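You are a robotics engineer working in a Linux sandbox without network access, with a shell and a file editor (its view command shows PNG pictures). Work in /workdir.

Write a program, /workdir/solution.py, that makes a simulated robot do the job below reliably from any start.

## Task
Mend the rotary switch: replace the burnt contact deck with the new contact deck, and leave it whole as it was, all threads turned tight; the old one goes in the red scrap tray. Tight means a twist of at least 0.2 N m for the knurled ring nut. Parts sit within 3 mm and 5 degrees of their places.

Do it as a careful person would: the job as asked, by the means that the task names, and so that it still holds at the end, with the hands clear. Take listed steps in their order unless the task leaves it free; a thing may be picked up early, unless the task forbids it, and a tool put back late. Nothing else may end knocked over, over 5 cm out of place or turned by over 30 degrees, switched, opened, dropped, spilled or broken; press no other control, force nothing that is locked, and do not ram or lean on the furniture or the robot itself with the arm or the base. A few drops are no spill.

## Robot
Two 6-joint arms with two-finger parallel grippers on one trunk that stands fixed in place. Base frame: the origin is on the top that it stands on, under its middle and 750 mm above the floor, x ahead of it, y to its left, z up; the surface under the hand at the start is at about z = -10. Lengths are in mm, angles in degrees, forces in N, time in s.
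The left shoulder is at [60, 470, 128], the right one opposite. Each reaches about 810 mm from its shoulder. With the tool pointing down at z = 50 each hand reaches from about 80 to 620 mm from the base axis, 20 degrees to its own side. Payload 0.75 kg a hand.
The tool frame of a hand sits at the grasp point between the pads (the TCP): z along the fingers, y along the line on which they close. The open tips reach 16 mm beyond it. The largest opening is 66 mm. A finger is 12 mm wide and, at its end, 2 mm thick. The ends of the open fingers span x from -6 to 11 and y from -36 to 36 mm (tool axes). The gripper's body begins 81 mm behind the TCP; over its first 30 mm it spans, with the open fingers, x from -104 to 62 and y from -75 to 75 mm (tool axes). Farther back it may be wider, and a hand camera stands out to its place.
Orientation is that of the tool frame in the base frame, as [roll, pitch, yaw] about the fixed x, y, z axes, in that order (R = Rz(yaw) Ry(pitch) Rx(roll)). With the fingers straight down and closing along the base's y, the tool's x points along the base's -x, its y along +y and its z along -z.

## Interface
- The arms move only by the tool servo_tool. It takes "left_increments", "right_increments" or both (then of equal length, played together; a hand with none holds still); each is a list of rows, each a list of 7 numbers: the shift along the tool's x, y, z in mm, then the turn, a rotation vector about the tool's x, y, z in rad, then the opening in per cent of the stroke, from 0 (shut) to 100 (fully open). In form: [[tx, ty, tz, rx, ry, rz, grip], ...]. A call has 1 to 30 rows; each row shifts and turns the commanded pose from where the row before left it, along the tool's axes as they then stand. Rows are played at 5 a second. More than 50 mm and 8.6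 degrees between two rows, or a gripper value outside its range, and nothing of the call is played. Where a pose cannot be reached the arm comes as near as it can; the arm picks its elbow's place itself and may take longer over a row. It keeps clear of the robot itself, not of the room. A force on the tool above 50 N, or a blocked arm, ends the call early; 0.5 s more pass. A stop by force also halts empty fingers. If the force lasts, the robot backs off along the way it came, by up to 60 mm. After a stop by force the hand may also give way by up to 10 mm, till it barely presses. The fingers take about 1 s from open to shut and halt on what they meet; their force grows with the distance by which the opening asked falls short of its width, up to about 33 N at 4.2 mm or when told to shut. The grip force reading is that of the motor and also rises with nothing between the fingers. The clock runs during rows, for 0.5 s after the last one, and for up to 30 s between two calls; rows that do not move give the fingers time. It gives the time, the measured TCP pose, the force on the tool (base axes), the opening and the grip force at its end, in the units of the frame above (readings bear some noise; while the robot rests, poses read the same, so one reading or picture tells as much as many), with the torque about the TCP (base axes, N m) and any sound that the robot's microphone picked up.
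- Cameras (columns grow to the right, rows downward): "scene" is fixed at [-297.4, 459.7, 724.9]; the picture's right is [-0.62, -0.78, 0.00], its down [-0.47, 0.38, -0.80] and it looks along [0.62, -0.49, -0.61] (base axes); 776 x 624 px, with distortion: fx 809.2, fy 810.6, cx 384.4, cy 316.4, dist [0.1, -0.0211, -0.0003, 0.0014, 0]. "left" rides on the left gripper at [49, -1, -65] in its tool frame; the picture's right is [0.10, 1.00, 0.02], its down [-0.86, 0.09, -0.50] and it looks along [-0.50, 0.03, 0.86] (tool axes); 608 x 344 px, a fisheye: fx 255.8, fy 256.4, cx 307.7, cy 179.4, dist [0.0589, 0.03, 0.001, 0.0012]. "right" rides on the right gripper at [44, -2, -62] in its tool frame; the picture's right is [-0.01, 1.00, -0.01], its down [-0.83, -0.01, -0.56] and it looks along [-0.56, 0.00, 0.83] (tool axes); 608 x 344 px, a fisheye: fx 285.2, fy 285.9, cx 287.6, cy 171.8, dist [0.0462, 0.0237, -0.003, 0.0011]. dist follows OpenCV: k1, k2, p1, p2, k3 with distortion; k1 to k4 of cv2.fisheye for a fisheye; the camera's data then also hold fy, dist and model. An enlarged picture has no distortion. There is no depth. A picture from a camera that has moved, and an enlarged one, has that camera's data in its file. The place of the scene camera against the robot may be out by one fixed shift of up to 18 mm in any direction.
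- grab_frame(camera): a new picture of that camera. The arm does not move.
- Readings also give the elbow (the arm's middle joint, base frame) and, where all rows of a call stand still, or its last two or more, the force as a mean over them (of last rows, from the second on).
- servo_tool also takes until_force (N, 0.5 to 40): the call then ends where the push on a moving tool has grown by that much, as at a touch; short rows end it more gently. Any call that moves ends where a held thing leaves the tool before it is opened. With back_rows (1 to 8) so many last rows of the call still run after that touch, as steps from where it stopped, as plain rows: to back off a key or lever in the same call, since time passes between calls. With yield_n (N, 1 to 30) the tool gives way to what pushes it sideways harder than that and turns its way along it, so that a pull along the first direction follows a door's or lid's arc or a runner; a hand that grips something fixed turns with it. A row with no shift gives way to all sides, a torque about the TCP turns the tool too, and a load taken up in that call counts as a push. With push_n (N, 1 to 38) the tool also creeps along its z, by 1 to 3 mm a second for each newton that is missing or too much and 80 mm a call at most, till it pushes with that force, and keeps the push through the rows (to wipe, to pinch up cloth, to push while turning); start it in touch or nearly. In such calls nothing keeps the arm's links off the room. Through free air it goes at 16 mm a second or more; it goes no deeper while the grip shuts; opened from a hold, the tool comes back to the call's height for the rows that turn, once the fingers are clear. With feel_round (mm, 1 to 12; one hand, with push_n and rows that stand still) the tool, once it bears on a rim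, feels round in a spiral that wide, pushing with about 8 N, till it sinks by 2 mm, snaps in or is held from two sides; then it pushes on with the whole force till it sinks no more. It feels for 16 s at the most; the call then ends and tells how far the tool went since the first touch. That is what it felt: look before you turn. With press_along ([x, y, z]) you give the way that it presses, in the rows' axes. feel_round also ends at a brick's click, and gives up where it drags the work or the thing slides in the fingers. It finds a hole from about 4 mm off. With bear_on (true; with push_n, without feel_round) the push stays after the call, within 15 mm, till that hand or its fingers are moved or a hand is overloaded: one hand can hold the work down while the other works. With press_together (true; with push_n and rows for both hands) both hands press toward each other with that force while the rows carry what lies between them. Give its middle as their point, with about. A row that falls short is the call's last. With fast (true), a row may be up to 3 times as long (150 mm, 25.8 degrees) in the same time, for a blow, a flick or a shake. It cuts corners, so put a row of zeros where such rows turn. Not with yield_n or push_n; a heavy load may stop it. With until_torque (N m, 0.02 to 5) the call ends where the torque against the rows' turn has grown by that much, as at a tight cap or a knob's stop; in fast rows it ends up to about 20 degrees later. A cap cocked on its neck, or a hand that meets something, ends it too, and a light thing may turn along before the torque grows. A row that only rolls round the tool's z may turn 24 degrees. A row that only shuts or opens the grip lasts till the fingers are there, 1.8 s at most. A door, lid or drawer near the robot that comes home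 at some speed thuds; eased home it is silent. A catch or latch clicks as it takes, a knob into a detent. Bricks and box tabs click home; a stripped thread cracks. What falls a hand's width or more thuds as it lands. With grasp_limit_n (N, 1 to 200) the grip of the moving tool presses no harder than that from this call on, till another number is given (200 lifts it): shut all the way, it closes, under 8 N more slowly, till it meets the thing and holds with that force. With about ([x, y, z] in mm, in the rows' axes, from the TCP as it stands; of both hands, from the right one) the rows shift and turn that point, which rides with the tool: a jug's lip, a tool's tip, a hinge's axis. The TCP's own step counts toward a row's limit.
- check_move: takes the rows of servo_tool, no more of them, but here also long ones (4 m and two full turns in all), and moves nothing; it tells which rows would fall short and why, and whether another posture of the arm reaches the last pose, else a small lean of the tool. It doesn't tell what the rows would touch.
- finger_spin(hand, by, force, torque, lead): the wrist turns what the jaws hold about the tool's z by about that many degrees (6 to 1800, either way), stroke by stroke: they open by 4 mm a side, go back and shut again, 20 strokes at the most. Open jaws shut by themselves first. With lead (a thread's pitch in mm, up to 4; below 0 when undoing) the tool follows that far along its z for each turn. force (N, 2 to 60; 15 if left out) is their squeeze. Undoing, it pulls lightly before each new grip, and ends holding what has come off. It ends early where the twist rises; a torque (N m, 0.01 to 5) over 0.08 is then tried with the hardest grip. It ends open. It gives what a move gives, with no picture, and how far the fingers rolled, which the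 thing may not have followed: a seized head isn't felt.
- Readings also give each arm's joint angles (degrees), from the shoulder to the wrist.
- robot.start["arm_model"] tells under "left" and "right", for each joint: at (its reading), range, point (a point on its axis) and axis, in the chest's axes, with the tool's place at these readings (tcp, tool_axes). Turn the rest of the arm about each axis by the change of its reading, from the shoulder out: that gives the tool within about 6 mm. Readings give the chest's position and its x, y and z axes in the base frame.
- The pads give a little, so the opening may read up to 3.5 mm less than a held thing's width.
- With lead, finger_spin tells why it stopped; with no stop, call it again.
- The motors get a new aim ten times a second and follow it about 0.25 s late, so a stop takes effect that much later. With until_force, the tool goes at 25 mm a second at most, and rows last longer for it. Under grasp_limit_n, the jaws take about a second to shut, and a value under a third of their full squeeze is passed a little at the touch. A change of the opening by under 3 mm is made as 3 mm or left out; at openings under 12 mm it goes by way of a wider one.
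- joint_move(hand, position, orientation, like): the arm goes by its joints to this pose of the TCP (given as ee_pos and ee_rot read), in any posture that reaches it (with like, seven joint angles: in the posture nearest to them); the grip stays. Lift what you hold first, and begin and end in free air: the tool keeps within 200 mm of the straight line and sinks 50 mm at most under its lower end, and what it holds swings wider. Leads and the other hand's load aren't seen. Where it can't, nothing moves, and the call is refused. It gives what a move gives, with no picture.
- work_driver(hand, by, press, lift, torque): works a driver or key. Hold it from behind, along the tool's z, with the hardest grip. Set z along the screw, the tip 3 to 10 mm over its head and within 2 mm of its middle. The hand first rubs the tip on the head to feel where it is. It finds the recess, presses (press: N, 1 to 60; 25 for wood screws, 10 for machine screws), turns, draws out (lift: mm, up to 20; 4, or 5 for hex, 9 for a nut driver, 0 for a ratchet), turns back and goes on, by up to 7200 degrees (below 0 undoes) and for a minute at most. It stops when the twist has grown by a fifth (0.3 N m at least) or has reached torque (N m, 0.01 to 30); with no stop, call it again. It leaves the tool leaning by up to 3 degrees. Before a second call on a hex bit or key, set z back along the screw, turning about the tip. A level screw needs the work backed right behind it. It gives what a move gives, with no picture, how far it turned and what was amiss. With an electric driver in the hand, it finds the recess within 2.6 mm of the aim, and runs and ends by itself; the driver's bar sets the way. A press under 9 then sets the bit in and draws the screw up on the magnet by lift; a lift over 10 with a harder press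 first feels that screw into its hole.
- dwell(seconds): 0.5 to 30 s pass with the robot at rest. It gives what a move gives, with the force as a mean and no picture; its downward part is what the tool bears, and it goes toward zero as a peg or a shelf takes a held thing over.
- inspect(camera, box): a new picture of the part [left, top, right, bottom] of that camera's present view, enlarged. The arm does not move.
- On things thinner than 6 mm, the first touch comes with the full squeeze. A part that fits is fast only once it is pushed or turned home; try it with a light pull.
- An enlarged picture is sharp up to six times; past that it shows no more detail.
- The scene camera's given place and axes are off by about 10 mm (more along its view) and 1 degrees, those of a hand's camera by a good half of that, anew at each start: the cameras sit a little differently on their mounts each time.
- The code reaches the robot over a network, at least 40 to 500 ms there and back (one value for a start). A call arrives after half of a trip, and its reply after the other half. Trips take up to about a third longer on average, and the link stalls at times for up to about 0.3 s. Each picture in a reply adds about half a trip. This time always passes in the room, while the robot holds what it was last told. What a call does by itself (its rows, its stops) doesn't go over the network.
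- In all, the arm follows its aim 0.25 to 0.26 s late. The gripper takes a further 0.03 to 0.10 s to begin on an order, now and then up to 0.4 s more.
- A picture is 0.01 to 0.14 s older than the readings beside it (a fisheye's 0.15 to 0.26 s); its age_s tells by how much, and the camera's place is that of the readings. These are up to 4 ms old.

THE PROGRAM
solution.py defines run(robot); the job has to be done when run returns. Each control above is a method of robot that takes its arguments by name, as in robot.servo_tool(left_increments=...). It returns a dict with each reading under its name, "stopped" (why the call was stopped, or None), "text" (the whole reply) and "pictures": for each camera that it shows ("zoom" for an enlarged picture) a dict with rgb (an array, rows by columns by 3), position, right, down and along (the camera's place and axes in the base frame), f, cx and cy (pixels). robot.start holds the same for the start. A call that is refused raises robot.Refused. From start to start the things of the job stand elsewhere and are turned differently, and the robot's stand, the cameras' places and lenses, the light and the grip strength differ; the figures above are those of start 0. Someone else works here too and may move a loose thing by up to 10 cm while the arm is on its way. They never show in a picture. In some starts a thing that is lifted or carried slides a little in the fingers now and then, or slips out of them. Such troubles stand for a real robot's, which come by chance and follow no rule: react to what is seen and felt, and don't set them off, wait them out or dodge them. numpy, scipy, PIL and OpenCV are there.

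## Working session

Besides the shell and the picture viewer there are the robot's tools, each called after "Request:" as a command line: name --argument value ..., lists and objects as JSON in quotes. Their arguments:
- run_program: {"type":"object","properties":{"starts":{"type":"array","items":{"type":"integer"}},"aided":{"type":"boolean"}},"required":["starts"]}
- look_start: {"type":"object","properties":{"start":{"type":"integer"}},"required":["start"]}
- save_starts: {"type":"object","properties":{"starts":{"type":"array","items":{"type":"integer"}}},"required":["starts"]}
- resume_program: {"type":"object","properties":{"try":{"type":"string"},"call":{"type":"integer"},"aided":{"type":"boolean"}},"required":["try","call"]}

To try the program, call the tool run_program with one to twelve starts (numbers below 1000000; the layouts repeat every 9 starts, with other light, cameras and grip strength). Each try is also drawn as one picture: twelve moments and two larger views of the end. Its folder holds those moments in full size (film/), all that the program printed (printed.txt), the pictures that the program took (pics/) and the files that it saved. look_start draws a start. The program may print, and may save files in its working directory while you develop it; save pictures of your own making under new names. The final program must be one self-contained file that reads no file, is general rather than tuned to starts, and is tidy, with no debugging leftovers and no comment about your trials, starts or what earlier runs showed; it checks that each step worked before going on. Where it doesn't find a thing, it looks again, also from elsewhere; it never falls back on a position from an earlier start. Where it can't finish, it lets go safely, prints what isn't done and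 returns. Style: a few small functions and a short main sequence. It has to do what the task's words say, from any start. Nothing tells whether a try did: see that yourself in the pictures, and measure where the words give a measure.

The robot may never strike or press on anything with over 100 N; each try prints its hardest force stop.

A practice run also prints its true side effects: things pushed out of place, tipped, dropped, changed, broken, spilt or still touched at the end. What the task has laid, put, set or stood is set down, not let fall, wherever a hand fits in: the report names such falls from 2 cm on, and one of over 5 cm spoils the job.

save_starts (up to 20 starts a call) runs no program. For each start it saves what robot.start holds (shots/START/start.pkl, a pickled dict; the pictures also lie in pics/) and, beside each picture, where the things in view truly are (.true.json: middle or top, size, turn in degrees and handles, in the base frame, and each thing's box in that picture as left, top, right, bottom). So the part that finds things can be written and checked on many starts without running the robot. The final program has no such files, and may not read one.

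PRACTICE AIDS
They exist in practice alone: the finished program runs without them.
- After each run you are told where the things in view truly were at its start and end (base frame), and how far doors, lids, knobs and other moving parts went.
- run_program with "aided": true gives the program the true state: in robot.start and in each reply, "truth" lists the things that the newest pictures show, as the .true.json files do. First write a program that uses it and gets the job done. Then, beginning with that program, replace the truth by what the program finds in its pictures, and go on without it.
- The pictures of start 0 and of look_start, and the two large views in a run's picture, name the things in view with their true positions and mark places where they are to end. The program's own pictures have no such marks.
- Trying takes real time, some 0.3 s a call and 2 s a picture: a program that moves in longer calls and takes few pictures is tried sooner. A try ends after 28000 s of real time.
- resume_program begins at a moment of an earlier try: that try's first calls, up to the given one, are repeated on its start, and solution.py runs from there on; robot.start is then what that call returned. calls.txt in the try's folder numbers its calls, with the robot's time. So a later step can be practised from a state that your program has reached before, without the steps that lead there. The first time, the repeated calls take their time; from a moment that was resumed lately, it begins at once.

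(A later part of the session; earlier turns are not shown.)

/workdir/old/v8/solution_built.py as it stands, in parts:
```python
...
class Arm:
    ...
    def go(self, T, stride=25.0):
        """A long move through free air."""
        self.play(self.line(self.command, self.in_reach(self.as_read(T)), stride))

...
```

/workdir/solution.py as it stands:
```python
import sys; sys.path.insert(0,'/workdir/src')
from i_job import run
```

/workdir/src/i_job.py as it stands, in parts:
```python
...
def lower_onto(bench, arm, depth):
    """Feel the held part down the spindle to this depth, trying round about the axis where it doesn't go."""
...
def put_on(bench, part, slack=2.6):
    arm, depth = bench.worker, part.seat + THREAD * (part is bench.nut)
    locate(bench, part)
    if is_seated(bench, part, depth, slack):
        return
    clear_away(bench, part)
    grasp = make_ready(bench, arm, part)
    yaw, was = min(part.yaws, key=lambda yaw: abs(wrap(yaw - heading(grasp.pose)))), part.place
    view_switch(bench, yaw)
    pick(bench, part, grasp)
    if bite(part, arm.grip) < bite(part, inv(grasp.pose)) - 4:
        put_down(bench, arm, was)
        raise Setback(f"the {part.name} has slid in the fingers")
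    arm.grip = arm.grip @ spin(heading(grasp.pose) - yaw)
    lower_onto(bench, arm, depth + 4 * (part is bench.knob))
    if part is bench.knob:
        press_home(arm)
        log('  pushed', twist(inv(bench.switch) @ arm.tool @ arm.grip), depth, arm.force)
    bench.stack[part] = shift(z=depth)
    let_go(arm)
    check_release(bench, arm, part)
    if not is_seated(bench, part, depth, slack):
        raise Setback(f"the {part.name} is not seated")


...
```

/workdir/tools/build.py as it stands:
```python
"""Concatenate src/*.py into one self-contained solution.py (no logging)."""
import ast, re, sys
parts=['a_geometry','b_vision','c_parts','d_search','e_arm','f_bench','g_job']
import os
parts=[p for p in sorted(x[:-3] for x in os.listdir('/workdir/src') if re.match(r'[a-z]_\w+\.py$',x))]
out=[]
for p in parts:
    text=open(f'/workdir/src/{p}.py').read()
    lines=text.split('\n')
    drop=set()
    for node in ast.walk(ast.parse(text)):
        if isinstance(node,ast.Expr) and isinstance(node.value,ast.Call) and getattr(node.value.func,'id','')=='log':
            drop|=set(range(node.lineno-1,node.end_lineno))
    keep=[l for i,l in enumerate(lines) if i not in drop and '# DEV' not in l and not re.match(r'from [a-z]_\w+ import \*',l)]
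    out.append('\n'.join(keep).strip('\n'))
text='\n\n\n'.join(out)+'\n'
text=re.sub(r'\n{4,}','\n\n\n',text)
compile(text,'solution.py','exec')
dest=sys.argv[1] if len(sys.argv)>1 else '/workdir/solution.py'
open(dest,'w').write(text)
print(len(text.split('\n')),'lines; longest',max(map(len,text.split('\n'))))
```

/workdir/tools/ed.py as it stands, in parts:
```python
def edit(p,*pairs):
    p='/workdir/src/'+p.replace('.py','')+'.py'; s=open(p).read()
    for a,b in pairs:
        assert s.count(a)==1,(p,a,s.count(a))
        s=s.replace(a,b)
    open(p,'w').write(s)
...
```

```bash
cd /workdir; sed -n 480,900p /tmp/sol.py
```

```text
DRAG = np.array([0.15, 1.0, 0.5, 0.12, 0.25, 0.2])  # degrees by which friction holds a joint back
GIVE = np.array([0.2, 0.2, 0.11, 1.0, 1.0, 1.0])  # degrees by which a joint yields to 1 N m
STRETCH = 595.0  # farthest that the wrist is sent from the shoulder
# The hand behind its fingers, as boxes that run back from a front face: x from, x to, half their width in y, z of the front.
HAND = np.array([(-20, 20, 62, -45), (-27, 27, 75, -81), (25, 66, 14, -55), (-112, -27, 23, -108)])
HAND_CORNERS = np.array([(x, k * y, z - back) for *xs, y, z in HAND for x in xs for k in (-1, 1) for back in (0, 50, 130)])


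def hanging(position, yaw=0.0, lean=0.0):
    """The tool with its fingers down, leant about the line on which they close."""
    return shift(*position) @ spin(yaw) @ DOWN @ pose(turn=(0, lean, 0))


def heading(T):
    """The yaw of the hanging tool that closes along the same line as the tool at T."""
    return np.degrees(np.arctan2(-T[0, 1], T[1, 1]))


def intrusion(points, opening):
    """How deep these points, given in the tool's frame, reach into the hand or the room that it needs."""
    x, y, z = points.T
    flare = np.clip(16 - z, 0, 45)
    fingers = (-6 - 0.36 * flare, 11 + 0.33 * flare, opening / 2 + 3 + 0.46 * flare, 16)
    boxes = (fingers, *(HAND + (-7, 7, 7, 7)))
    return max(np.min([x - x0, x1 - x, half - np.abs(y), front - z], axis=0).max() for x0, x1, half, front in boxes)


def fit_fingers(picture, width, T):
    """Refine the tool's pose T on the outline of its fingertips; gives the share of it found, and the pose."""
    tips, knuckles = finger_shape(width, -14), finger_shape(width, -45, -14)
    picture.fingers = [(knuckles, T)]
    share, T = slide(picture, tips, T, 20)
    for reaches, roll in (((16, 10), 0.003), ((6, 4, 3), 0.5)):
        picture.fingers = [(knuckles, T)]
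        share, T = fit(picture, tips, T, (10, 10, 10, 0.003, 0.003, roll), reaches=reaches)
    return share, T


class Arm:
    """An arm, with what is known of its friction and of how its readings and its camera's mount are off."""

    def __init__(self, robot, side):
        self.robot, self.side = robot, side
        model, chest = robot.start["arm_model"][side], np.array(robot.start["chest position"])
        self.zero = np.array(model["at"])[MOVING_JOINTS]
        self.pivots = np.array(model["point"])[MOVING_JOINTS] + chest
        self.axes = np.array(model["axis"])[MOVING_JOINTS]
        self.rest = pose(model["tcp"] + chest, Rotation.from_matrix(np.transpose(model["tool_axes"])).as_matrix())
        self.shoulder, self.wrist = self.pivots[1], apply(inv(self.rest), self.pivots[4])
        self.links = norm(np.diff(self.pivots[[1, 2, 4]], axis=0), axis=1)
        self.sign, self.sound = np.sign(self.shoulder[1]), ""
        self.note(robot.start)
        self.command, self.opening = self.reading, 100.0
        self.load, self.grip, self.span, self.touch = None, None, 0.0, 0.0
        self.view = Picture(robot.start["pictures"][side])
        self.mount = inv(self.reading) @ self.view.place
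        self.skew, self.offset = np.eye(3), np.array([0, 0, 6.0])
        self.friction = {1: [7.0], -1: [7.0]}
        self.lead = np.c_[np.zeros(6), DRAG]  # for each joint, its sag and its drag
        self.lead_doubt = np.tile(np.diag([0.15, 0.01]), (6, 1, 1))

    def note(self, reply):
        def value(name):
            return np.array(reply[f"{self.side}_{name}"], float)

        self.reading = pose(value("ee_pos"), Rotation.from_euler("xyz", value("ee_rot"), degrees=True).as_matrix())
        self.joints, self.width = value("joint angles")[MOVING_JOINTS], float(value("grip_width"))
        self.force, self.torque = value("force"), -value("wrist_torque") @ self.reading[:3, 2]
        self.sound = reply["text"].partition("heard:")[2].partition("\n")[0] or self.sound
        return reply

    @property
    def tool(self):
        """Where the tool truly is."""
        return pose(self.reading[:3, 3] + self.offset, self.skew @ self.reading[:3, :3])

    def anchor(self, seen, true):
        """Take in that a thing which the hand sees at one pose truly stands at another."""
        tool = true @ inv(seen) @ self.tool
        self.offset, self.skew = tool[:3, 3] - self.reading[:3, 3], tool[:3, :3] @ self.reading[:3, :3].T

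    def as_read(self, T):
        return pose(T[:3, 3] - self.offset, self.skew.T @ T[:3, :3])

    def forward(self, joints):
        T = np.eye(4)
        for pivot, axis, angle in zip(self.pivots, self.axes, joints - self.zero):
            T = T @ pose(pivot, axis * angle) @ pose(-pivot)
        return T @ self.rest

    def jacobian(self):
        """The tool's twist for one degree of each joint."""
        back = inv(self.forward(self.joints))
        return np.array([twist(back @ self.forward(self.joints + 0.01 * j)) for j in np.eye(6)]).T / 0.01

    def bearing(self, T):
        x, y, _ = apply(T, self.wrist) - self.shoulder
        return np.degrees(np.arctan2(y, x))

    def roll_at(self, T):
        """The turn of the last joint, anticlockwise from above, with the tool hanging at T."""
        return wrap(heading(T) - self.bearing(T))

    def contortion(self, T):
        """By how many mm and degrees the pose T lies outside the arm's easy range; under 1 within it."""
        (upper, fore), way = self.links, apply(self.as_read(T), self.wrist) - self.shoulder
        dip = np.arccos(min(1, (way @ way + fore ** 2 - upper ** 2) / (2 * norm(way) * fore))) - np.arcsin(way[2] / norm(way))
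        x, y, z = (spin(self.bearing(T)) @ pose(turn=(0, 90 + np.degrees(dip), 0)))[:3, 2] @ T[:3, :3]
        bend, plain = np.degrees(np.arccos(z)), self.roll_at(T)
        roll = max(abs(plain), abs(plain + wrap(np.degrees(np.arctan2(-y, -x)) - plain)))
        excess = (norm(way) - STRETCH, 250 - norm(way[:2]), roll - 165, 3 * (bend - 120), 0.9 * tilt_of(T @ DOWN) - bend)
        return np.maximum(excess, 0).sum() + roll / 200

    def in_reach(self, T, stretch=STRETCH):
        """T, drawn level towards the shoulder if it lies too far from it."""
        x, y, z = apply(T, self.wrist) - self.shoulder
        excess = max(0, 1 - np.sqrt(stretch ** 2 - z ** 2) / np.hypot(x, y))
        return shift(-excess * x, -excess * y) @ T

    def line(self, start, goal, stride):
        """Poses up to the goal, at most stride mm apart, turning the way that the last joint allows."""
        turn = self.roll_at(goal) + self.bearing(goal) - self.roll_at(start) - self.bearing(start)
        way, lean = goal[:3, 3] - start[:3, 3], twist(inv(spin(turn) @ start) @ goal)[3:]
        count = int(max(norm(way) / stride, (abs(turn) + norm(lean)) / 8)) + 1
        return [pose(start[:3, 3] + k * way, (spin(k * turn) @ start @ pose(turn=k * lean))[:3, :3])
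                for k in np.arange(1, count + 1) / count]

    def row(self, T):
        """The row that takes the command to T, in the finest steps that the robot takes."""
        step = twist(inv(self.command) @ self.in_reach(T, STRETCH + 7))
        way, turn = step[:3].round(1), step[3:].round(2)
        self.command = self.command @ pose(way, turn)
        self.lead_doubt += np.diag([0.1, 0.0005]) * (norm(way) + 1) / 300
        return [*way.tolist(), *np.radians(turn).tolist(), self.opening]

    def play(self, poses, **until):
        """Command these poses, one row each; False where the stop that was asked for ends them."""
        for first in range(0, len(poses), 30):
            before, rows = self.command, [self.row(T) for T in poses[first:first + 30]]
            try:
                reply = self.note(self.robot.servo_tool(**{f"{self.side}_increments": rows}, **until))
            except self.robot.Refused as refusal:
                self.command = before
                raise Setback(refusal) from refusal
            if reply["stopped"] or "out of reach" in reply["text"]:
                self.command = self.reading
                if until and "asked" in str(reply["stopped"]):
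                    return False
                raise Setback(reply["stopped"] or "a pose is out of reach")
            if self.load and not self.spans(self.span):
                raise Setback(f"the {self.load.name} has slipped from the fingers")
        return True

    def go(self, T, stride=25.0):
        """A long move through free air."""
        self.play(self.line(self.command, self.in_reach(self.as_read(T)), stride))

    def glide(self, T, stride=8.0, free=True):
        """A short straight move, each joint led by its sag and friction; what a free move misses corrects these."""
        goal, J, before = self.in_reach(self.as_read(T)), self.jacobian(), self.reading
        turns = np.linalg.solve(J, twist(inv(before) @ goal))
        ways = np.c_[np.ones(6), np.sign(turns) * (np.abs(turns) > 0.2 * DRAG)]
        lead = untwist(J @ (self.lead * ways).sum(axis=1))
        self.play(self.line(self.command, before @ lead, 25) + self.line(before @ lead, goal @ lead, stride))
        miss, ending = (np.linalg.solve(self.jacobian(), twist(inv(T) @ goal)) for T in (self.reading, before))
        steady = np.abs(ending - turns) < 0.8 * np.abs(turns) + 0.05
        telling = free & steady & ((np.abs(turns - miss) > 0.1 * DRAG) | (np.abs(miss) > 0.3 * DRAG))
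        spread = (self.lead_doubt * ways[:, None]).sum(axis=2)
        gain = spread * (telling / ((spread * ways).sum(axis=1) + 0.03))[:, None]
        self.lead = np.clip(self.lead + gain * miss[:, None], (-2.5, 0), 2.5)
        self.lead_doubt += np.diag([0.005, 0]) - gain[:, :, None] * spread[:, None]

    def reach(self, T, within=1.0):
        """Glide to T, and again while the tool is farther off than within mm."""
        for _ in range(5):
            if norm(twist(inv(self.tool) @ T) * (1, 1, 0.7, 0.6, 0.6, 0.6)) < within:
                return
            self.glide(T)

    def creep(self, height, force):
        """Go straight down or up to a height in small steps; False where more than force N holds the tool back."""
        way, J = np.sign(height - self.tool[2, 3]), self.jacobian()
        turns = np.linalg.solve(J, np.r_[self.reading[2, :3] * way, 0, 0, 0])
        lead = self.lead[:, 0] + self.lead[:, 1] * np.sign(turns) * (np.abs(turns) > 0.15 * np.abs(turns).max())
        self.play(self.line(self.command, self.reading @ untwist(J @ lead), 4))
        while way * (height - self.tool[2, 3]) > 0:
            before = self.tool[2, 3]
            self.play([shift(z=2 * way) @ self.command])
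            moved, push = way * (self.tool[2, 3] - before), -way * self.force[2]
            if push > min(np.median(self.friction[way][-15:]) + force + 4 * (moved > 0.6), 40):
                return False
            if moved > 1.4:
                self.friction[way].append(push)
        return True

    def press(self, force):
        """Push straight down, ever harder up to force N, and ease off again; tells whether something has snapped home."""
        loads = -np.degrees(self.reading[2, :3] @ self.jacobian()[:3]) / 1000
        base, joints = self.reading @ inv(self.forward(self.joints)), self.joints + self.lead[:, 0]
        pushes = [base @ self.forward(joints + GIVE * loads * newtons) for newtons in range(10, 2 * force, 3)]
        for T in pushes:
            if "snap" in self.sound or self.force[2] > force:
                break
            self.play([T])
        self.play(self.line(self.command, pushes[0], 12))
        return "snap" in self.sound

    def rise(self, mm):
        self.play(self.line(self.command, shift(z=mm) @ self.command, 6))

    def wiggle(self, drift):
        """Rock the hand a little about its wrist as it drifts sideways, so that a hole which bears on a rim slips over it."""
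        wrist, T = pose(self.wrist), pose(drift) @ self.command
        leans = [(*spin(60 * i)[:2, 0] * min(1, (i + 1) / 6), 1.5 * np.sin(1.7 * i)) for i in range(13)]
        self.play([T @ wrist @ pose(turn=lean) @ inv(wrist) for lean in leans] + [T])

    def roll(self, degrees, stride=23.0, **until):
        """Turn the last joint alone, anticlockwise from above."""
        count = int(abs(degrees) / stride) + 1
        return self.play([self.command @ spin(-degrees * (i + 1) / count) for i in range(count)], **until)

    def open_to(self, mm):
        self.opening = float(np.clip(mm / 0.66, 0, 100))
        self.play([self.command])

    def spans(self, mm):
        """Whether the fingers stand as far apart as they do on a thing of this width."""
        return abs(self.width - mm + 1) < 4

    def look(self, wide=False):
        """A picture from the hand at rest: the whole view, or its middle enlarged."""
        self.note(self.robot.dwell(seconds=0.5))
        if wide:
            data = self.robot.grab_frame(camera=self.side)["pictures"][self.side]
        else:
            middle = int(self.view.project(apply(self.view.place @ inv(self.mount), (0, 0, 30)))[0])
            half = int(self.view.size[1]) // 2
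            data = self.robot.inspect(camera=self.side, box=[middle - half, 0, middle + half, half * 3 // 2])["pictures"]["zoom"]
        held = [(self.load.shape, self.tool @ self.grip)] if self.load else []
        return Picture(data, self.tool @ self.mount, self.view.backdrop, [(finger_shape(self.width), self.tool), *held])

    def calibrate(self):
        """Learn the table's colour, and the camera's mount from how it sees the fingers; tells whether they showed clearly."""
        self.view = self.look(wide=True)
        bare_table(self.view)
        self.open_to(36)
        picture = self.look()
        picture.soft = np.minimum(picture.soft.max(axis=-1, keepdims=True) / picture.backdrop.max(), 1.5) * picture.backdrop
        guesses = [pose(picture.place[:3, 2] * depth) @ self.tool for depth in range(-24, 25, 6)]
        share, T = best(fit_fingers(picture, self.width, T) for T in guesses)
        self.mount = inv(T) @ picture.place
        self.open_to(66)
        return share > 0.72


# ---------------------------------------------------------------- what stands where

class Thing:
    """A loose thing. Its underside is at seat when it is home on the spindle, and first meets the spindle at entry.

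    To be fitted, it is gripped from above, the hand at one of the yaws and the fingertips hold mm over its underside.
    Any other grip goes for its core, so high up its axis. The rests are the turns with which it may lie on the table.
    Turned by the first of its periods it is as before, and by the second its outline is.
    """

    def __init__(self, name, solids, seat=0.0, entry=0.0, hold=0.0, core=0.0, rests=(), yaws=(0, 180), periods=(360, 180)):
        self.name, self.solids, self.seat, self.entry, self.hold, self.core = name, solids, seat, entry, hold, core
        self.rests = [pose(turn=turn) for turn in ((0, 0, 0), *rests)]
        self.yaws, (self.period, self.outline_period) = yaws, periods
        self.place, self.lost_at, self.fallen = None, None, False
        self.resize(1)

    def resize(self, factor):
        self.solids = placed(self.solids, np.diag([factor, factor, factor, 1]))
        self.shape = Shape(self.solids)
        self.outline, self.seat, self.entry = self.shape.outline(), self.seat * factor, self.entry * factor

    def grasp(self, yaw):
        """The tool's pose in the thing's frame, for fitting it."""
        return hanging((0, 0, self.hold), yaw) @ inv(TIP)

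    def lying(self, spot, prop=0):
        """Poses in which it may lie with its middle over this spot: on any face, or on a broad one and propped up."""
        rests = self.rests if not prop else [pose(turn=spin(way)[:3, 0] * prop) @ rest for way in range(0, 360, 90)
                                             for rest in (self.rests[0], self.rests[-1])]
        return [pose(spot) @ self.shape.grounded(spin(yaw) @ rest @ pose(-self.shape.middle))
                for rest in rests for yaw in range(0, 360 if tilt_of(rest) else self.period, 24)]


def span_of(part, grip):
    """A part's width between the fingers."""
    _, y, z = apply(grip, part.outline).T
    return np.ptp(y[z < max(TIP[2, 3], z.min() + 5)])


class Bench:
    """The arms and all that is known of the table, whose top is at z = 0."""

    def __init__(self, robot):
        self.arms = [Arm(robot, "left"), Arm(robot, "right")]
        self.body, self.tray = Thing("switch", body_solids()), Thing("scrap tray", tray_solids(), periods=(180, 180))
        self.burnt = Thing("burnt deck", burnt_solids(), 48.63, 82.4, 3.5, 7.4, SLAB_RESTS)
        self.deck = Thing("new deck", deck_solids(), 48.63, 82.4, 3.5, 7.4, SLAB_RESTS)
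        self.plate = Thing("scale plate", plate_solids(), 63.6, 82.4, 0, 4, SLAB_RESTS, periods=(360, 90))
        self.nut = Thing("ring nut", nut_solids(), 72.2, 82.4, 0, 5.3, NUT_RESTS, (90,), (1, 1))
        self.knob = Thing("knob", knob_solids(), 82.82, 94.2, 17.5, 20, KNOB_RESTS, (90, 270), (360, 360))
        self.things = [self.tray, self.burnt, self.deck, self.plate, self.nut, self.knob]
        self.stack = dict.fromkeys((self.burnt, self.plate, self.nut, self.knob))  # poses on the switch, from the bottom up
        self.switch, self.scale, self.worker = pose(), 1.0, None
        self.post = Shape(post_solids()).outline()
        self.map_table(np.ones(GRID.shape[:2], bool))
        self.resize(1.03)

    def resize(self, factor):
        self.scale *= factor
        for thing in (self.body, *self.things[1:]):
            thing.resize(factor)
        self.stack = {part: shift(z=part.seat) for part in self.stack}

    def switch_shape(self, without=None):
        """The switch with the parts that are on it now."""
        parts = [placed(part.solids, T) for part, T in self.stack.items() if part is not without]
        return Shape(sum(parts, self.body.solids))

    def other(self, arm):
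        return self.arms[arm is self.arms[0]]

    def nearer(self, T):
        return min(self.arms, key=lambda arm: norm(arm.as_read(T)[:3, 3] - arm.shoulder))

    def map_table(self, bare):
        """Note where the table is bare, and how far each cell lies inside what is large: such a thing leans back at its front."""
        _, patches = cv2.connectedComponents(cv2.medianBlur(bare.astype(np.uint8), 3))
        self.bare = (patches > 0) & (np.bincount(patches.ravel())[patches] > 400)
        spread = np.where(norm(GRID - self.switch[:3, 3], axis=-1) < 100, 70, 105)
        large = ~self.bare & (distances(distances(~self.bare) < 70) < spread)
        self.beyond = distances(large) - distances(~large)
        front = np.gradient(cv2.GaussianBlur(self.beyond, (0, 0), 2), CELL, axis=0) > 0.7
        self.flank = ~front * np.maximum(0, self.beyond + 20)

    def lying(self, without):
        return [thing for thing in self.things if thing.place is not None and thing not in (without, *self.stack)]

    def scene(self, without):
        """The shapes and poses of the switch and of what lies on the table."""
        return [(self.switch_shape(without), self.switch), *((thing.shape, thing.place) for thing in self.lying(without))]

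    def obstacles(self, without):
        """Points on the robot's post, the switch and what lies on the table."""
        fitted = [self.body.outline, *(apply(T, part.outline) for part, T in self.stack.items())]
        return np.concatenate([self.post, *(apply(thing.place, thing.outline) for thing in self.lying(without)),
                               *(apply(self.switch, points) for points in fitted if without not in self.stack)])

    def strain(self, arm, T, part, place):
        """How ill it suits an arm to hold a part at this place with the tool at T: 1 at most where it is in reach and clear."""
        corners, floor = apply(T, HAND_CORNERS), apply(place, part.outline)[:, 2].min()
        into_large = (self.beyond[cells(corners)] - corners[:, 2] / 2).max()
        depth = max(intrusion(apply(inv(T), self.obstacles(part)), span_of(part, inv(T) @ place) + GAPE),
                    into_large, floor - corners[:, 2].min(), corners[:, 0].max() - FAR)
        nearness = np.interp(into_large, (-40, -15, 0), (0, 0.5, 3)) + self.flank[cells(corners)].max() / 10
        contortion = max(arm.contortion(T), arm.contortion(T @ shift(z=-55)))
        return np.interp(depth, (-10, 0, 500), (0, 0.4, 1000)) + nearness + contortion


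# ---------------------------------------------------------------- moving about

SCANS = ((-15, 25, 65, 105), (150, 85, 45, 5, -50, -100))  # yaws of the hands for a first look round, and for a second


def cruise_to(bench, arm, T):
    """A long move to T, bent round the front of what is large."""
    way = np.array(arm.line(arm.tool, T, 10))
    depths = bench.beyond[cells(way[:, :3, 3])]
    excess = depths - max(depths[0], depths[-1], -50)
    if excess.max() > 15:
        arm.go(shift(x=-excess.max()) @ way[excess.argmax()])
    arm.go(T)


def travel(bench, arm, T):
    """Move over everything on the table to T, with the tool hanging on the way."""
    hang = apply(arm.grip, arm.load.outline)[:, 2].max() if arm.load else 0
    cruise = max(114 * bench.scale + max(hang, 38), T[2, 3])
    if norm((T - arm.tool)[:2, 3]) > 12 or abs(arm.roll_at(T) - arm.roll_at(arm.tool)) > 20:
        if arm.tool[2, 3] < cruise - 5 or tilt_of(arm.tool @ DOWN) > 10:
            arm.glide(hanging((*arm.tool[:2, 3], cruise), heading(arm.tool)), 15)
        cruise_to(bench, arm, hanging((*T[:2, 3], cruise), heading(T)))
    arm.glide(T, 15)


def home(arm, yaw=20):
    return hanging((250, 270 * arm.sign, 215), -yaw * arm.sign)


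def retire(bench, arm):
    if norm((home(arm) - arm.tool)[:3, 3]) > 30:
        travel(bench, arm, home(arm))


def scan(bench, yaws):
    """Wide pictures all over the table, from hands that turn on the spot."""
    for arm in bench.arms:
        retire(bench, arm)
    for arm in bench.arms:
        for yaw in yaws:
            arm.go(home(arm, yaw))
            yield arm, arm.look(wide=True)


# ---------------------------------------------------------------- finding the switch

def seek(shape, views):
    """The best match of an upright shape in the arms' views: its score, and the arm that saw it with its pose."""
    return best((score, (arm, T)) for arm, picture in views for score, T in [hunt(picture, shape)])


def seek_switch(bench):
    for yaws in SCANS:
        score, found = seek(bench.switch_shape(), scan(bench, yaws))
        if score > 0.62:
            return found
```

```bash
cd /workdir; sed -n 900,1310p /tmp/sol.py
```

```text
            return found
    raise Trouble("the switch is nowhere to be seen")


def sight_switch(bench, arm, rough=False):
    """The switch's pose as the hand sees it."""
    picture, shape = arm.look(), bench.switch_shape()
    share, T = fit(picture, shape, bench.switch, (5, 5, 5, 1.5, 1.5, 2))
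    if rough or share < 0.7:
        guesses = [bench.switch @ spin(yaw + flip) for yaw in (-8, 0, 8) for flip in {0, 180 * rough}]
        slid = [slide(picture, shape, guess, 50)[1] for guess in guesses]
        fits = [fit(picture, shape, T, (20, 20, 20, 6, 6, 10), reaches=(24, 16, 10, 6, 4, 3)) for T in slid]
        share, T = best([(share, T), *fits])
    if share < (0.3 if rough else 0.15):
        raise Setback("the switch doesn't look as it should")
    return T


def upright(T):
    """The turn that stands T upright."""
    return pose(turn=np.degrees(np.cross(T[:3, 2], (0, 0, 1))))


def settle_switch(bench, arm, seen):
    """Take the switch to stand level on the table where this hand sees it."""
    tcp = pose(arm.tool[:3, 3])
    level = tcp @ upright(seen) @ inv(tcp) @ seen
    bench.switch = shift(*level[:2, 3]) @ spin(yaw_of(level))
    arm.anchor(seen, bench.switch)


def measure_switch(bench, arm):
    """Find the switch's size and heading from how it seems to shift as the hand moves over it."""
    eyes, sights = [], []
    for x, y in ((-35, 10), (35, 10), (35, -25), (-35, -25), (0, 0)):
        arm.glide(bench.switch @ hanging((x, y, 158), 90), 15)
        seen = sight_switch(bench, arm)
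        eyes.append((arm.tool @ arm.mount)[:3, 3])
        sights.append(apply(seen, (0, 0, 55)) - eyes[-1])
    eyes, sights = ((np.array(v) - np.mean(v, axis=0)) @ (1, 1j, 0) for v in (eyes, sights))
    ratio = -np.vdot(sights, eyes) / np.vdot(sights, sights)
    bench.resize(abs(ratio))
    bench.switch = bench.switch @ spin(np.angle(ratio, deg=True))
    arm.anchor(seen, bench.switch)
    settle_switch(bench, arm, sight_switch(bench, arm))


def survey(bench):
    """Find the switch, tie both hands' readings to it, then map the table and find the new deck and the tray."""
    for arm in bench.arms:
        for yaw in (20, 60, -15):
            travel(bench, arm, home(arm, yaw))
            if arm.calibrate():
                break
    settle_switch(bench, *seek_switch(bench))
    for _ in range(2):
        near = bench.nearer(bench.switch)
        far = bench.other(near)
        retire(bench, far)
        travel(bench, near, hanging(bench.switch[:3, 3] + (0, 0, 185)))
        settle_switch(bench, near, sight_switch(bench, near, rough=True))
    measure_switch(bench, near)
    retire(bench, near)
    travel(bench, far, bench.switch @ hanging((0, 15, 190), 90))
    far.anchor(sight_switch(bench, far, rough=True), bench.switch)
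    bench.worker = bench.nearer(bench.switch)
    views = list(scan(bench, SCANS[0][::-1]))
    bench.map_table(np.any([bare_table(picture) for _, picture in views], axis=0))
    for thing in (bench.tray, bench.deck):
        score, (_, thing.place) = seek(thing.shape, views)
        if score < 0.62:
            thing.lost_at = np.array([bench.switch[0, 3], 0, 0])
            search(bench, thing)


def view_switch(bench, yaw):
    """Bring the empty hand over the switch and tie its readings to it for this yaw."""
    arm = bench.worker
    retire(bench, bench.other(arm))
    travel(bench, arm, bench.switch @ hanging((0, 0, 140 * bench.scale), yaw))
    arm.open_to(66)
    arm.anchor(sight_switch(bench, arm), bench.switch)


# ---------------------------------------------------------------- finding the parts

def find_on_spindle(bench, part):
    """Look whether, and how, a part sits on the spindle."""
    view_switch(bench, 90)
    picture, rest = bench.worker.look(), [(bench.switch_shape(without=part), bench.switch)]
    bench.stack.pop(part, None)
    part.place, part.lost_at = None, bench.switch[:3, 3]
    for yaws, enough in (((0,), 0.65), (range(0, part.period, 10), 0.5)):
        share, T = best(fit(picture, part.shape, bench.switch @ shift(z=z) @ spin(yaw), (1, 1, 4, 1, 1, 5), rest)
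                        for z in np.arange(part.seat, bench.knob.entry + 3, 3.5) for yaw in yaws)
        if share > enough:
            part.place = by_its_print(bench, picture, T) if part is bench.plate else T
            bench.stack[part] = inv(bench.switch) @ part.place
            return


def ink(bench, picture, T, half, low, high):
    """Which visible points are printed on in a band across the scale plate at T, half mm to either side."""
    band = np.array([[(x, y, 7.9) for x in np.arange(-half, half, 0.5)] for y in np.arange(low, high, 0.5)])
    band = apply(T, band * bench.scale)
    red = picture.sample(picture.project(band))[..., 0]
    return (red < 0.85 * cv2.morphologyEx(red, cv2.MORPH_CLOSE, np.ones((1, 9))))[in_sight(picture, band)]


def by_its_print(bench, picture, T):
    """Of the scale plate's poses that have the outline T, the one that has the print on the right face and the right way round."""
    middle = bench.plate.shape.middle
    eye, over = apply(inv(T), picture.place[:3, 3]) - middle, T @ pose(middle, (0, 180, 0)) @ pose(-middle)
    if abs(eye[2]) < 0.25 * norm(eye):
        return T
    shown, hidden = (T, over) if eye[2] > 0 else (over, T)
    turned = [shown @ spin(yaw) for yaw in (0, 90, 180, 270)]
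    margins = np.concatenate([ink(bench, picture, T, 9, 17, 24) for T in turned])
    figures = [ink(bench, picture, T, 24.5, 10, 13).sum() for T in turned]
    return turned[np.argmax(figures)] if margins.mean() > 0.04 else hidden


def could_show(bench, picture, thing, T):
    """Whether a thing at T could be seen: it lies neither behind the spindle nor behind the fingers."""
    middle = apply(T, thing.shape.middle)
    line = apply(inv(bench.switch), np.linspace(middle, picture.place[:3, 3]))
    hidden = middle[2] < bench.deck.seat and (np.abs(line) < (15, 15, bench.knob.entry)).all(axis=1).any()
    covered = thing is not bench.tray and in_sight(picture, apply(T, thing.outline)).mean() < 0.55
    return not hidden and not covered


def recognise(bench, picture, thing, guess, least):
    """The pose in which a thing lies near a guessed one: as guessed, on another face or propped up. None under the least score."""
    shape, below = thing.shape, bench.scene(thing)
    spot = np.r_[apply(guess, shape.middle)[:2], apply(guess, shape.corners)[:, 2].min()]
    turned = [pose(spot) @ spin(yaw) @ pose(-spot) @ guess for yaw in range(0, thing.period, 30)]
    score, T = match_near(picture, shape, turned, 40, below)
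    for props, enough in (((0,), 0.84), ((20, 45), 0.68)):
        if score < enough and thing is not bench.tray:
            guesses = [T for prop in props for T in thing.lying(spot, prop)]
            other, otherwise = match_near(picture, shape, guesses, 40, below, 3 + props[0])
            score, T = (other, otherwise) if other > score + 0.03 else (score, T)
    in_the_open = bench.beyond[cells(apply(T, shape.middle))] < 5
    return T if score > (least if in_the_open else 0.72) and could_show(bench, picture, thing, T) else None


def look_at(bench, arm, part):
    """Look from close by where a part lies."""
    if part in bench.stack:
        return arm.anchor(sight_switch(bench, arm), bench.switch)
    was, picture = part.place, arm.look()
    part.place, part.lost_at = recognise(bench, picture, part, was, 0.49), was[:3, 3] * (1, 1, 0)
    if part.place is None:
        raise Setback(f"the {part.name} is not where it was")
    if part is bench.plate:
        part.place = by_its_print(bench, picture, part.place)
    period = part.period if tilt_of(part.place) < 30 else part.outline_period
    part.place = min((part.place @ spin(yaw) for yaw in range(0, 360, period)), key=lambda T: norm(T - was))


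def strangers(bench, thing, pictures):
    """The spots nearest to where a thing was lost at which the pictures show something unknown on the table."""
    spots = []
    for picture in pictures:
        pixels, known = picture.project(GRID), draw(picture, bench.scene(thing))[0] > 0
        table = picture.shows(pixels) & ~known[picture.index(pixels)] & (bench.beyond < 0) & (norm(GRID, axis=-1) > 56)
        for spot in blobs(bare_table(picture, table) | (distances(table) < 10), thing.shape.radius):
            if spot[0] > 0 and norm(spot) < FAR and all(norm(spot - other) > 30 for other in spots):
                spots.append(spot)
    return sorted(spots, key=lambda spot: norm(spot - thing.lost_at))[:8]


def look_over(bench, thing, spot):
    """Bring an open hand high over a spot, its camera on the side away from the switch; None if neither gets there."""
    x, y = bench.switch[:2, 3] - spot[:2]
    views = [(abs(turn) / 90, hanging((*spot[:2], 175), np.degrees(np.arctan2(y, x)) + turn) @ shift(x=45))
             for turn in range(-150, 181, 30)]
    cost, arm, T = min(((cost + bench.strain(arm, T, thing, pose(spot)), arm, T) for cost, T in views for arm in bench.arms),
                       key=lambda view: view[0])
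    if cost > 30:
        return None
    retire(bench, bench.other(arm))
    travel(bench, arm, T)
    arm.open_to(66)
    return arm


def leads(bench, thing):
    """Spots where a lost thing may be: where something unknown covers the table, or on what is known."""
    beside = apply(bench.switch, [(0, -45, 6), (48, 0, 6), (0, 45, 6), (-48, 0, 6), (0, 0, thing.seat)])
    hiding = sorted([*beside, *(T[:3, 3] for _, T in bench.scene(thing)[1:])], key=lambda spot: norm(spot - thing.lost_at))
    arm = look_over(bench, thing, thing.lost_at)
    at_once = strangers(bench, thing, [arm.look(wide=True)] if arm else [])
    yield from [spot for spot in at_once + hiding if norm(spot - thing.lost_at) < 135]
    for yaws in SCANS:
        yield from strangers(bench, thing, [picture for _, picture in scan(bench, yaws)])
    yield from hiding


def search(bench, thing):
    """Look from above at one lead after another until a lost thing shows."""
    thing.place = None
    for spot in leads(bench, thing):
        arm = look_over(bench, thing, spot)
        thing.place = recognise(bench, arm.look(), thing, pose(spot), 0.61) if arm else None
        if thing.place is not None:
            return
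    raise Trouble(f"the {thing.name} is nowhere to be seen")


def locate(bench, thing):
    """Find a thing again that has gone from where it was."""
    if thing in bench.stack:
        thing.place = bench.switch @ bench.stack[thing]
    if thing.place is None and thing is not bench.tray and norm(thing.lost_at - bench.switch[:3, 3]) < 60:
        find_on_spindle(bench, thing)
    if thing.place is None:
        search(bench, thing)


# ---------------------------------------------------------------- choosing grasps and places

LEANS = (0, 20, 45, 62, 90, 118, 135, 160, 180, -20, -45, -62, -90, -118, -135, -160)
Grasp = namedtuple("Grasp", "cost arm pose")  # the tool's pose is given in the part's frame


def cheapest(grasps):
    return min(grasps, key=lambda grasp: grasp.cost)


def fitting_grasp(bench, arm, part, place):
    """The best grasp with which this arm could take a part from this place and fit it."""
    grasps = []
    for yaw in part.yaws:
        roll = abs(arm.roll_at(bench.switch @ part.grasp(yaw)))
        for T in (spin(turn) @ part.grasp(yaw) for turn in range(0, 360, max(part.period, 30))):
            cost = bench.strain(arm, place @ T, part, place) + max(0, roll - 168) + roll / 400 + max(0, tilt_of(place) - 8)
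            grasps.append(Grasp(cost, arm, T))
    return cheapest(grasps)


def rest_for(part, grasp):
    """The most upright way to lie in which a part can be set down out of this grasp."""
    return min(part.rests, key=lambda rest: max(tilt_of(rest @ grasp @ DOWN), 68))


def shifting_grasp(bench, part, place):
    """The best grasp of either arm, from any side, for moving a part from this place and getting it more upright."""
    grasps = [fitting_grasp(bench, arm, part, place) for arm in bench.arms]
    pinch = (0, 0, part.core) - 3 * place[2, :3]
    for yaw in range(0, 360, 30 if part is bench.nut else 90):
        for lean in (0, 180) if part in bench.stack else LEANS:
            T = hanging(pinch, yaw, lean) @ inv(TIP)
            if tilt_of(place @ T @ DOWN) < 52:
                rest = rest_for(part, T)
                cost = 1 + tilt_of(rest) / 15 + sum((tilt_of(P @ T @ DOWN) / 50) ** 2 for P in (place, rest))
                grasps += [Grasp(cost + bench.strain(arm, place @ T, part, place), arm, T) for arm in bench.arms]
    return cheapest(grasps)


def roomy_spots(bench, part, arms):
    """Spots on the bare table, the best first: clear of other things, near the switch and in reach of just these arms."""
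    free = bench.bare.copy()
    free[cells(bench.obstacles(part))] = False
    if bench.tray.place is None:
        free &= norm(GRID - bench.tray.lost_at, axis=-1) > 130
    remote = np.interp(norm(GRID - bench.switch[:3, 3], axis=-1), (0, 260, 1000), (0, 8, 150))
    merit = np.minimum(distances(free), 72) - remote - np.maximum(0, 150 - GRID[..., 0])
    for arm in bench.arms:
        stretch = norm((GRID - arm.shoulder)[..., :2], axis=-1)
        merit -= np.interp(stretch, *(((0, 290, 380, 530, 1000), (600, 0, 0, 10, 950)) if arm in arms else ((560, 620), (8, 0))))
    return GRID[::3, ::3].reshape(-1, 3)[np.argsort(-merit[::3, ::3], axis=None)]


def free_spot(bench, arm, taker):
    """A pose on the bare table where the arm can set its load down, and from which the taker can go on with it."""
    part, grasp = arm.load, inv(arm.grip)
    x, _, z = (rest_for(part, grasp) @ grasp)[2, :3]
    turn = hanging((0, 0, 0), 0, np.clip(np.degrees(np.arctan2(x, -z)), -45, 45)) @ arm.grip
    lying = part.shape.grounded(pose(turn=turn[:3, :3]) @ pose(-part.shape.middle))

    def cost(T):
        next_grasp = fitting_grasp(bench, taker, part, T) if tilt_of(T) < 8 else shifting_grasp(bench, part, T)
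        return bench.strain(arm, T @ grasp, part, T) + next_grasp.cost + abs(wrap(heading(T @ grasp) - heading(arm.tool))) / 150

    spots = roomy_spots(bench, part, (arm, taker))
    places = [(rank, pose(spots[rank ** 2]) @ spin(yaw) @ lying) for rank in range(14) for yaw in range(0, 360, 15)]
    return min(places, key=lambda pair: 0.15 * pair[0] + cost(pair[1]))[1]


# ---------------------------------------------------------------- picking up and putting down

def check_hold(bench, arm):
    """Look how the held part lies between the fingers."""
    part, picture = arm.load, arm.look()
    picture.fingers = [(finger_shape(arm.width, -45, apply(arm.grip, part.shape.corners)[:, 2].min()), arm.tool)]
    axes = np.abs(arm.grip[:3, :3].T)
    doubt = np.r_[axes @ (3, 1, 3), axes @ ((0.7, 1, 0.01) if part is bench.nut else (1, 2, 1.5))]
    guesses = [arm.tool @ shift(x, 0, z) @ arm.grip for x in (0, -3, 3) for z in (0, -2, 3, 6)]
    below = bench.scene(part)
    share, T = best(fit(picture, part.shape, T, doubt, below) for T in guesses)
    if share > 0.35:
        arm.grip = inv(arm.tool) @ T


def bite(part, grip):
    """How far a part reaches in between the fingers."""
    return TIP[2, 3] - apply(grip, part.outline)[:, 2].min()


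def hover(bench, part, grasp):
    """Bring the open hand just short of a grasp, looking until the part is seen to lie still before it."""
    arm, depth = grasp.arm, bite(part, inv(grasp.pose))
    retire(bench, bench.other(arm))
    arm.open_to(span_of(part, inv(grasp.pose)) + 2 * GAPE)
    travel(bench, arm, part.place @ grasp.pose @ shift(z=-depth - 36))
    for _ in range(5):
        look_at(bench, arm, part)
        if bench.strain(arm, part.place @ grasp.pose, part, part.place) > grasp.cost + 8:
            raise Setback(f"the {part.name} calls for another grasp")
        short = part.place @ grasp.pose @ shift(z=-depth - 13)
        if norm(twist(inv(arm.tool) @ short)) < 7:
            return arm.reach(short @ shift(z=5), 1.5)
        travel(bench, arm, short)
        arm.reach(short, 3)
    raise Setback(f"the hand doesn't get over the {part.name}")


def close_on(bench, part, grasp):
    """Lower the fingers round a part, by feel where they come near what it lies on, and grip it."""
    arm, goal, span = grasp.arm, part.place @ grasp.pose, span_of(part, inv(grasp.pose))
    gap = apply(goal @ TIP, [(-5, 0, 0), (5, 0, 0)])[:, 2].min() - apply(part.place, part.outline)[:, 2].min()
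    by_feel = 10 if grasp.cost > 1.5 else 2.5 if gap < 2.5 else 0
    arm.open_to(span + GAPE)
    arm.reach(shift(z=by_feel) @ goal, 1.2)
    if by_feel:
        arm.creep(goal[2, 3] - (3 if gap < 1 and part not in bench.stack else -0.5), 3)
    arm.open_to(0)
    if not arm.spans(span):
        raise Setback(f"the fingers missed the {part.name}")
    x, _, z = (inv(arm.tool) @ goal)[:3, 3]
    arm.load, arm.grip, arm.span, part.place = part, shift(x, 0, z) @ inv(grasp.pose), span, None


def pick(bench, part, grasp):
    """Grip a part, on the table or on the spindle, lift it clear and see how it is held."""
    arm = grasp.arm
    if grasp.cost > 40:
        raise Trouble(f"no hand can get at the {part.name}")
    hover(bench, part, grasp)
    close_on(bench, part, grasp)
    if part in bench.stack:
        draw_off(bench, arm, part)
    else:
        arm.glide(shift(z=20) @ arm.tool)
    check_hold(bench, arm)


def draw_off(bench, arm, part):
    """Pull the gripped part straight up until it is off the spindle."""
    if not arm.creep(arm.tool[2, 3] + 8, 32 if part is bench.knob else 15):
        let_go(arm)
        raise Setback(f"the {part.name} doesn't come off")
    arm.rise(bench.knob.entry - apply(bench.stack.pop(part), part.outline)[:, 2].min())


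def let_go(arm):
    """Ease off, open the fingers and draw them back."""
    part, arm.load = arm.load, None
    part.place, part.fallen = arm.tool @ arm.grip, False
    arm.glide(arm.tool, free=False)
    arm.open_to(arm.span + GAPE)
    arm.glide(shift(z=26 + bite(part, arm.grip)) @ arm.tool, free=False)


def check_release(bench, arm, part):
    """Close the fingers a little, to feel whether the part that they have let go has come along."""
    arm.open_to(arm.span - 10)
    if arm.width > max(arm.span - 5, 3):
        arm.load, arm.span, part.place = part, arm.width + 1, None
        bench.stack.pop(part, None)
        raise Setback(f"the {part.name} clings to the fingers")
    arm.open_to(arm.span + GAPE)


def put_down(bench, arm, T):
    """Lower the held part at T until it touches, and let go. A touch that comes too high counts only if it did so elsewhere, too."""
    part = arm.load
    travel(bench, arm, shift(z=26) @ T @ inv(arm.grip))
    check_hold(bench, arm)
    arm.reach(shift(z=16) @ T @ inv(arm.grip), 4)
    arm.creep((T @ inv(arm.grip))[2, 3] - 14, 4)
    before, arm.touch = arm.touch, (arm.tool @ arm.grip - T)[2, 3]
    if arm.touch > 11 and abs(arm.touch - before) > 3:
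        bench.bare &= norm(GRID - T[:3, 3], axis=-1) > 30
        raise Setback(f"something lies under the {part.name}")
    let_go(arm)
    check_release(bench, arm, part)


def set_aside(bench, arm, taker):
    put_down(bench, arm, free_spot(bench, arm, taker))


def make_ready(bench, arm, part):
    """A grasp with which the arm can fit a part. While it lies awkwardly or out of reach, either arm shifts it first."""
    for _ in range(4):
        fitting, shifting = fitting_grasp(bench, arm, part, part.place), shifting_grasp(bench, part, part.place)
        if fitting.cost < shifting.cost + 2.5:
            return fitting
        pick(bench, part, shifting)
```

```bash
cd /workdir/tools; cat ed.py | head -30; python - <<'E'
from ed import edit
edit('i_job.py', ("    lower_onto(bench, arm, depth + 4 * (part is bench.knob))\n", "    lower_onto(bench, arm, depth + {bench.deck: 2, bench.knob: 4}.get(part, 0))\n"))
edit('g_finding.py',
 ('"""Of the scale plate\'s poses that have the outline T, the one that has the print on the right face and the right way round."""',
  '"""Of the scale plate\'s poses with the outline T, the one that has its print on the right face and the right way round."""'),
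 ('"""The pose in which a thing lies near a guessed one: as guessed, on another face or propped up. None under the least score."""',
  '"""How a thing lies near a guessed pose: as guessed, on another face or propped up. None under the least score."""'))
edit('h_handling.py',
 ('"""Lower the held part at T until it touches, and let go. A touch that comes too high counts only if it did so elsewhere, too."""',
  '"""Lower the held part at T until it touches, and let go. A high touch counts only if the one before was as high."""'))
E
cd ..; python tools/build.py; grep -n "log(\|DEV\|devtools\|open(" solution.py; python -c "import ast;ast.parse(open('solution.py').read())"; mkdir -p old/v10; cp src/*.py old/v10/; cp solution.py old/v10/solution_built.py
```

```text
def edit(p,*pairs):
    p='/workdir/src/'+p.replace('.py','')+'.py'; s=open(p).read()
    for a,b in pairs:
        assert s.count(a)==1,(p,a,s.count(a))
        s=s.replace(a,b)
    open(p,'w').write(s)
def redef(p,name,text):
    import re
    p='/workdir/src/'+p.replace('.py','')+'.py'; s=open(p).read()
    m=re.search(r'^( *)(def|class) '+name+r'\b.*\n(?:(?:\1 +.*)?\n)*',s,re.M); assert m,name
    tail=m.group(0)[len(m.group(0).rstrip('\n')):]
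    open(p,'w').write(s[:m.start()]+(text.strip('\n')+tail if text.strip() else '')+s[m.end():])
1560 lines; longest 130
263:    logs = 130 * np.log(colours + 30)
437:    light = np.log(colours + 8).mean(axis=-1)
438:    hue = np.log(colours + 8) - light[..., None]
```

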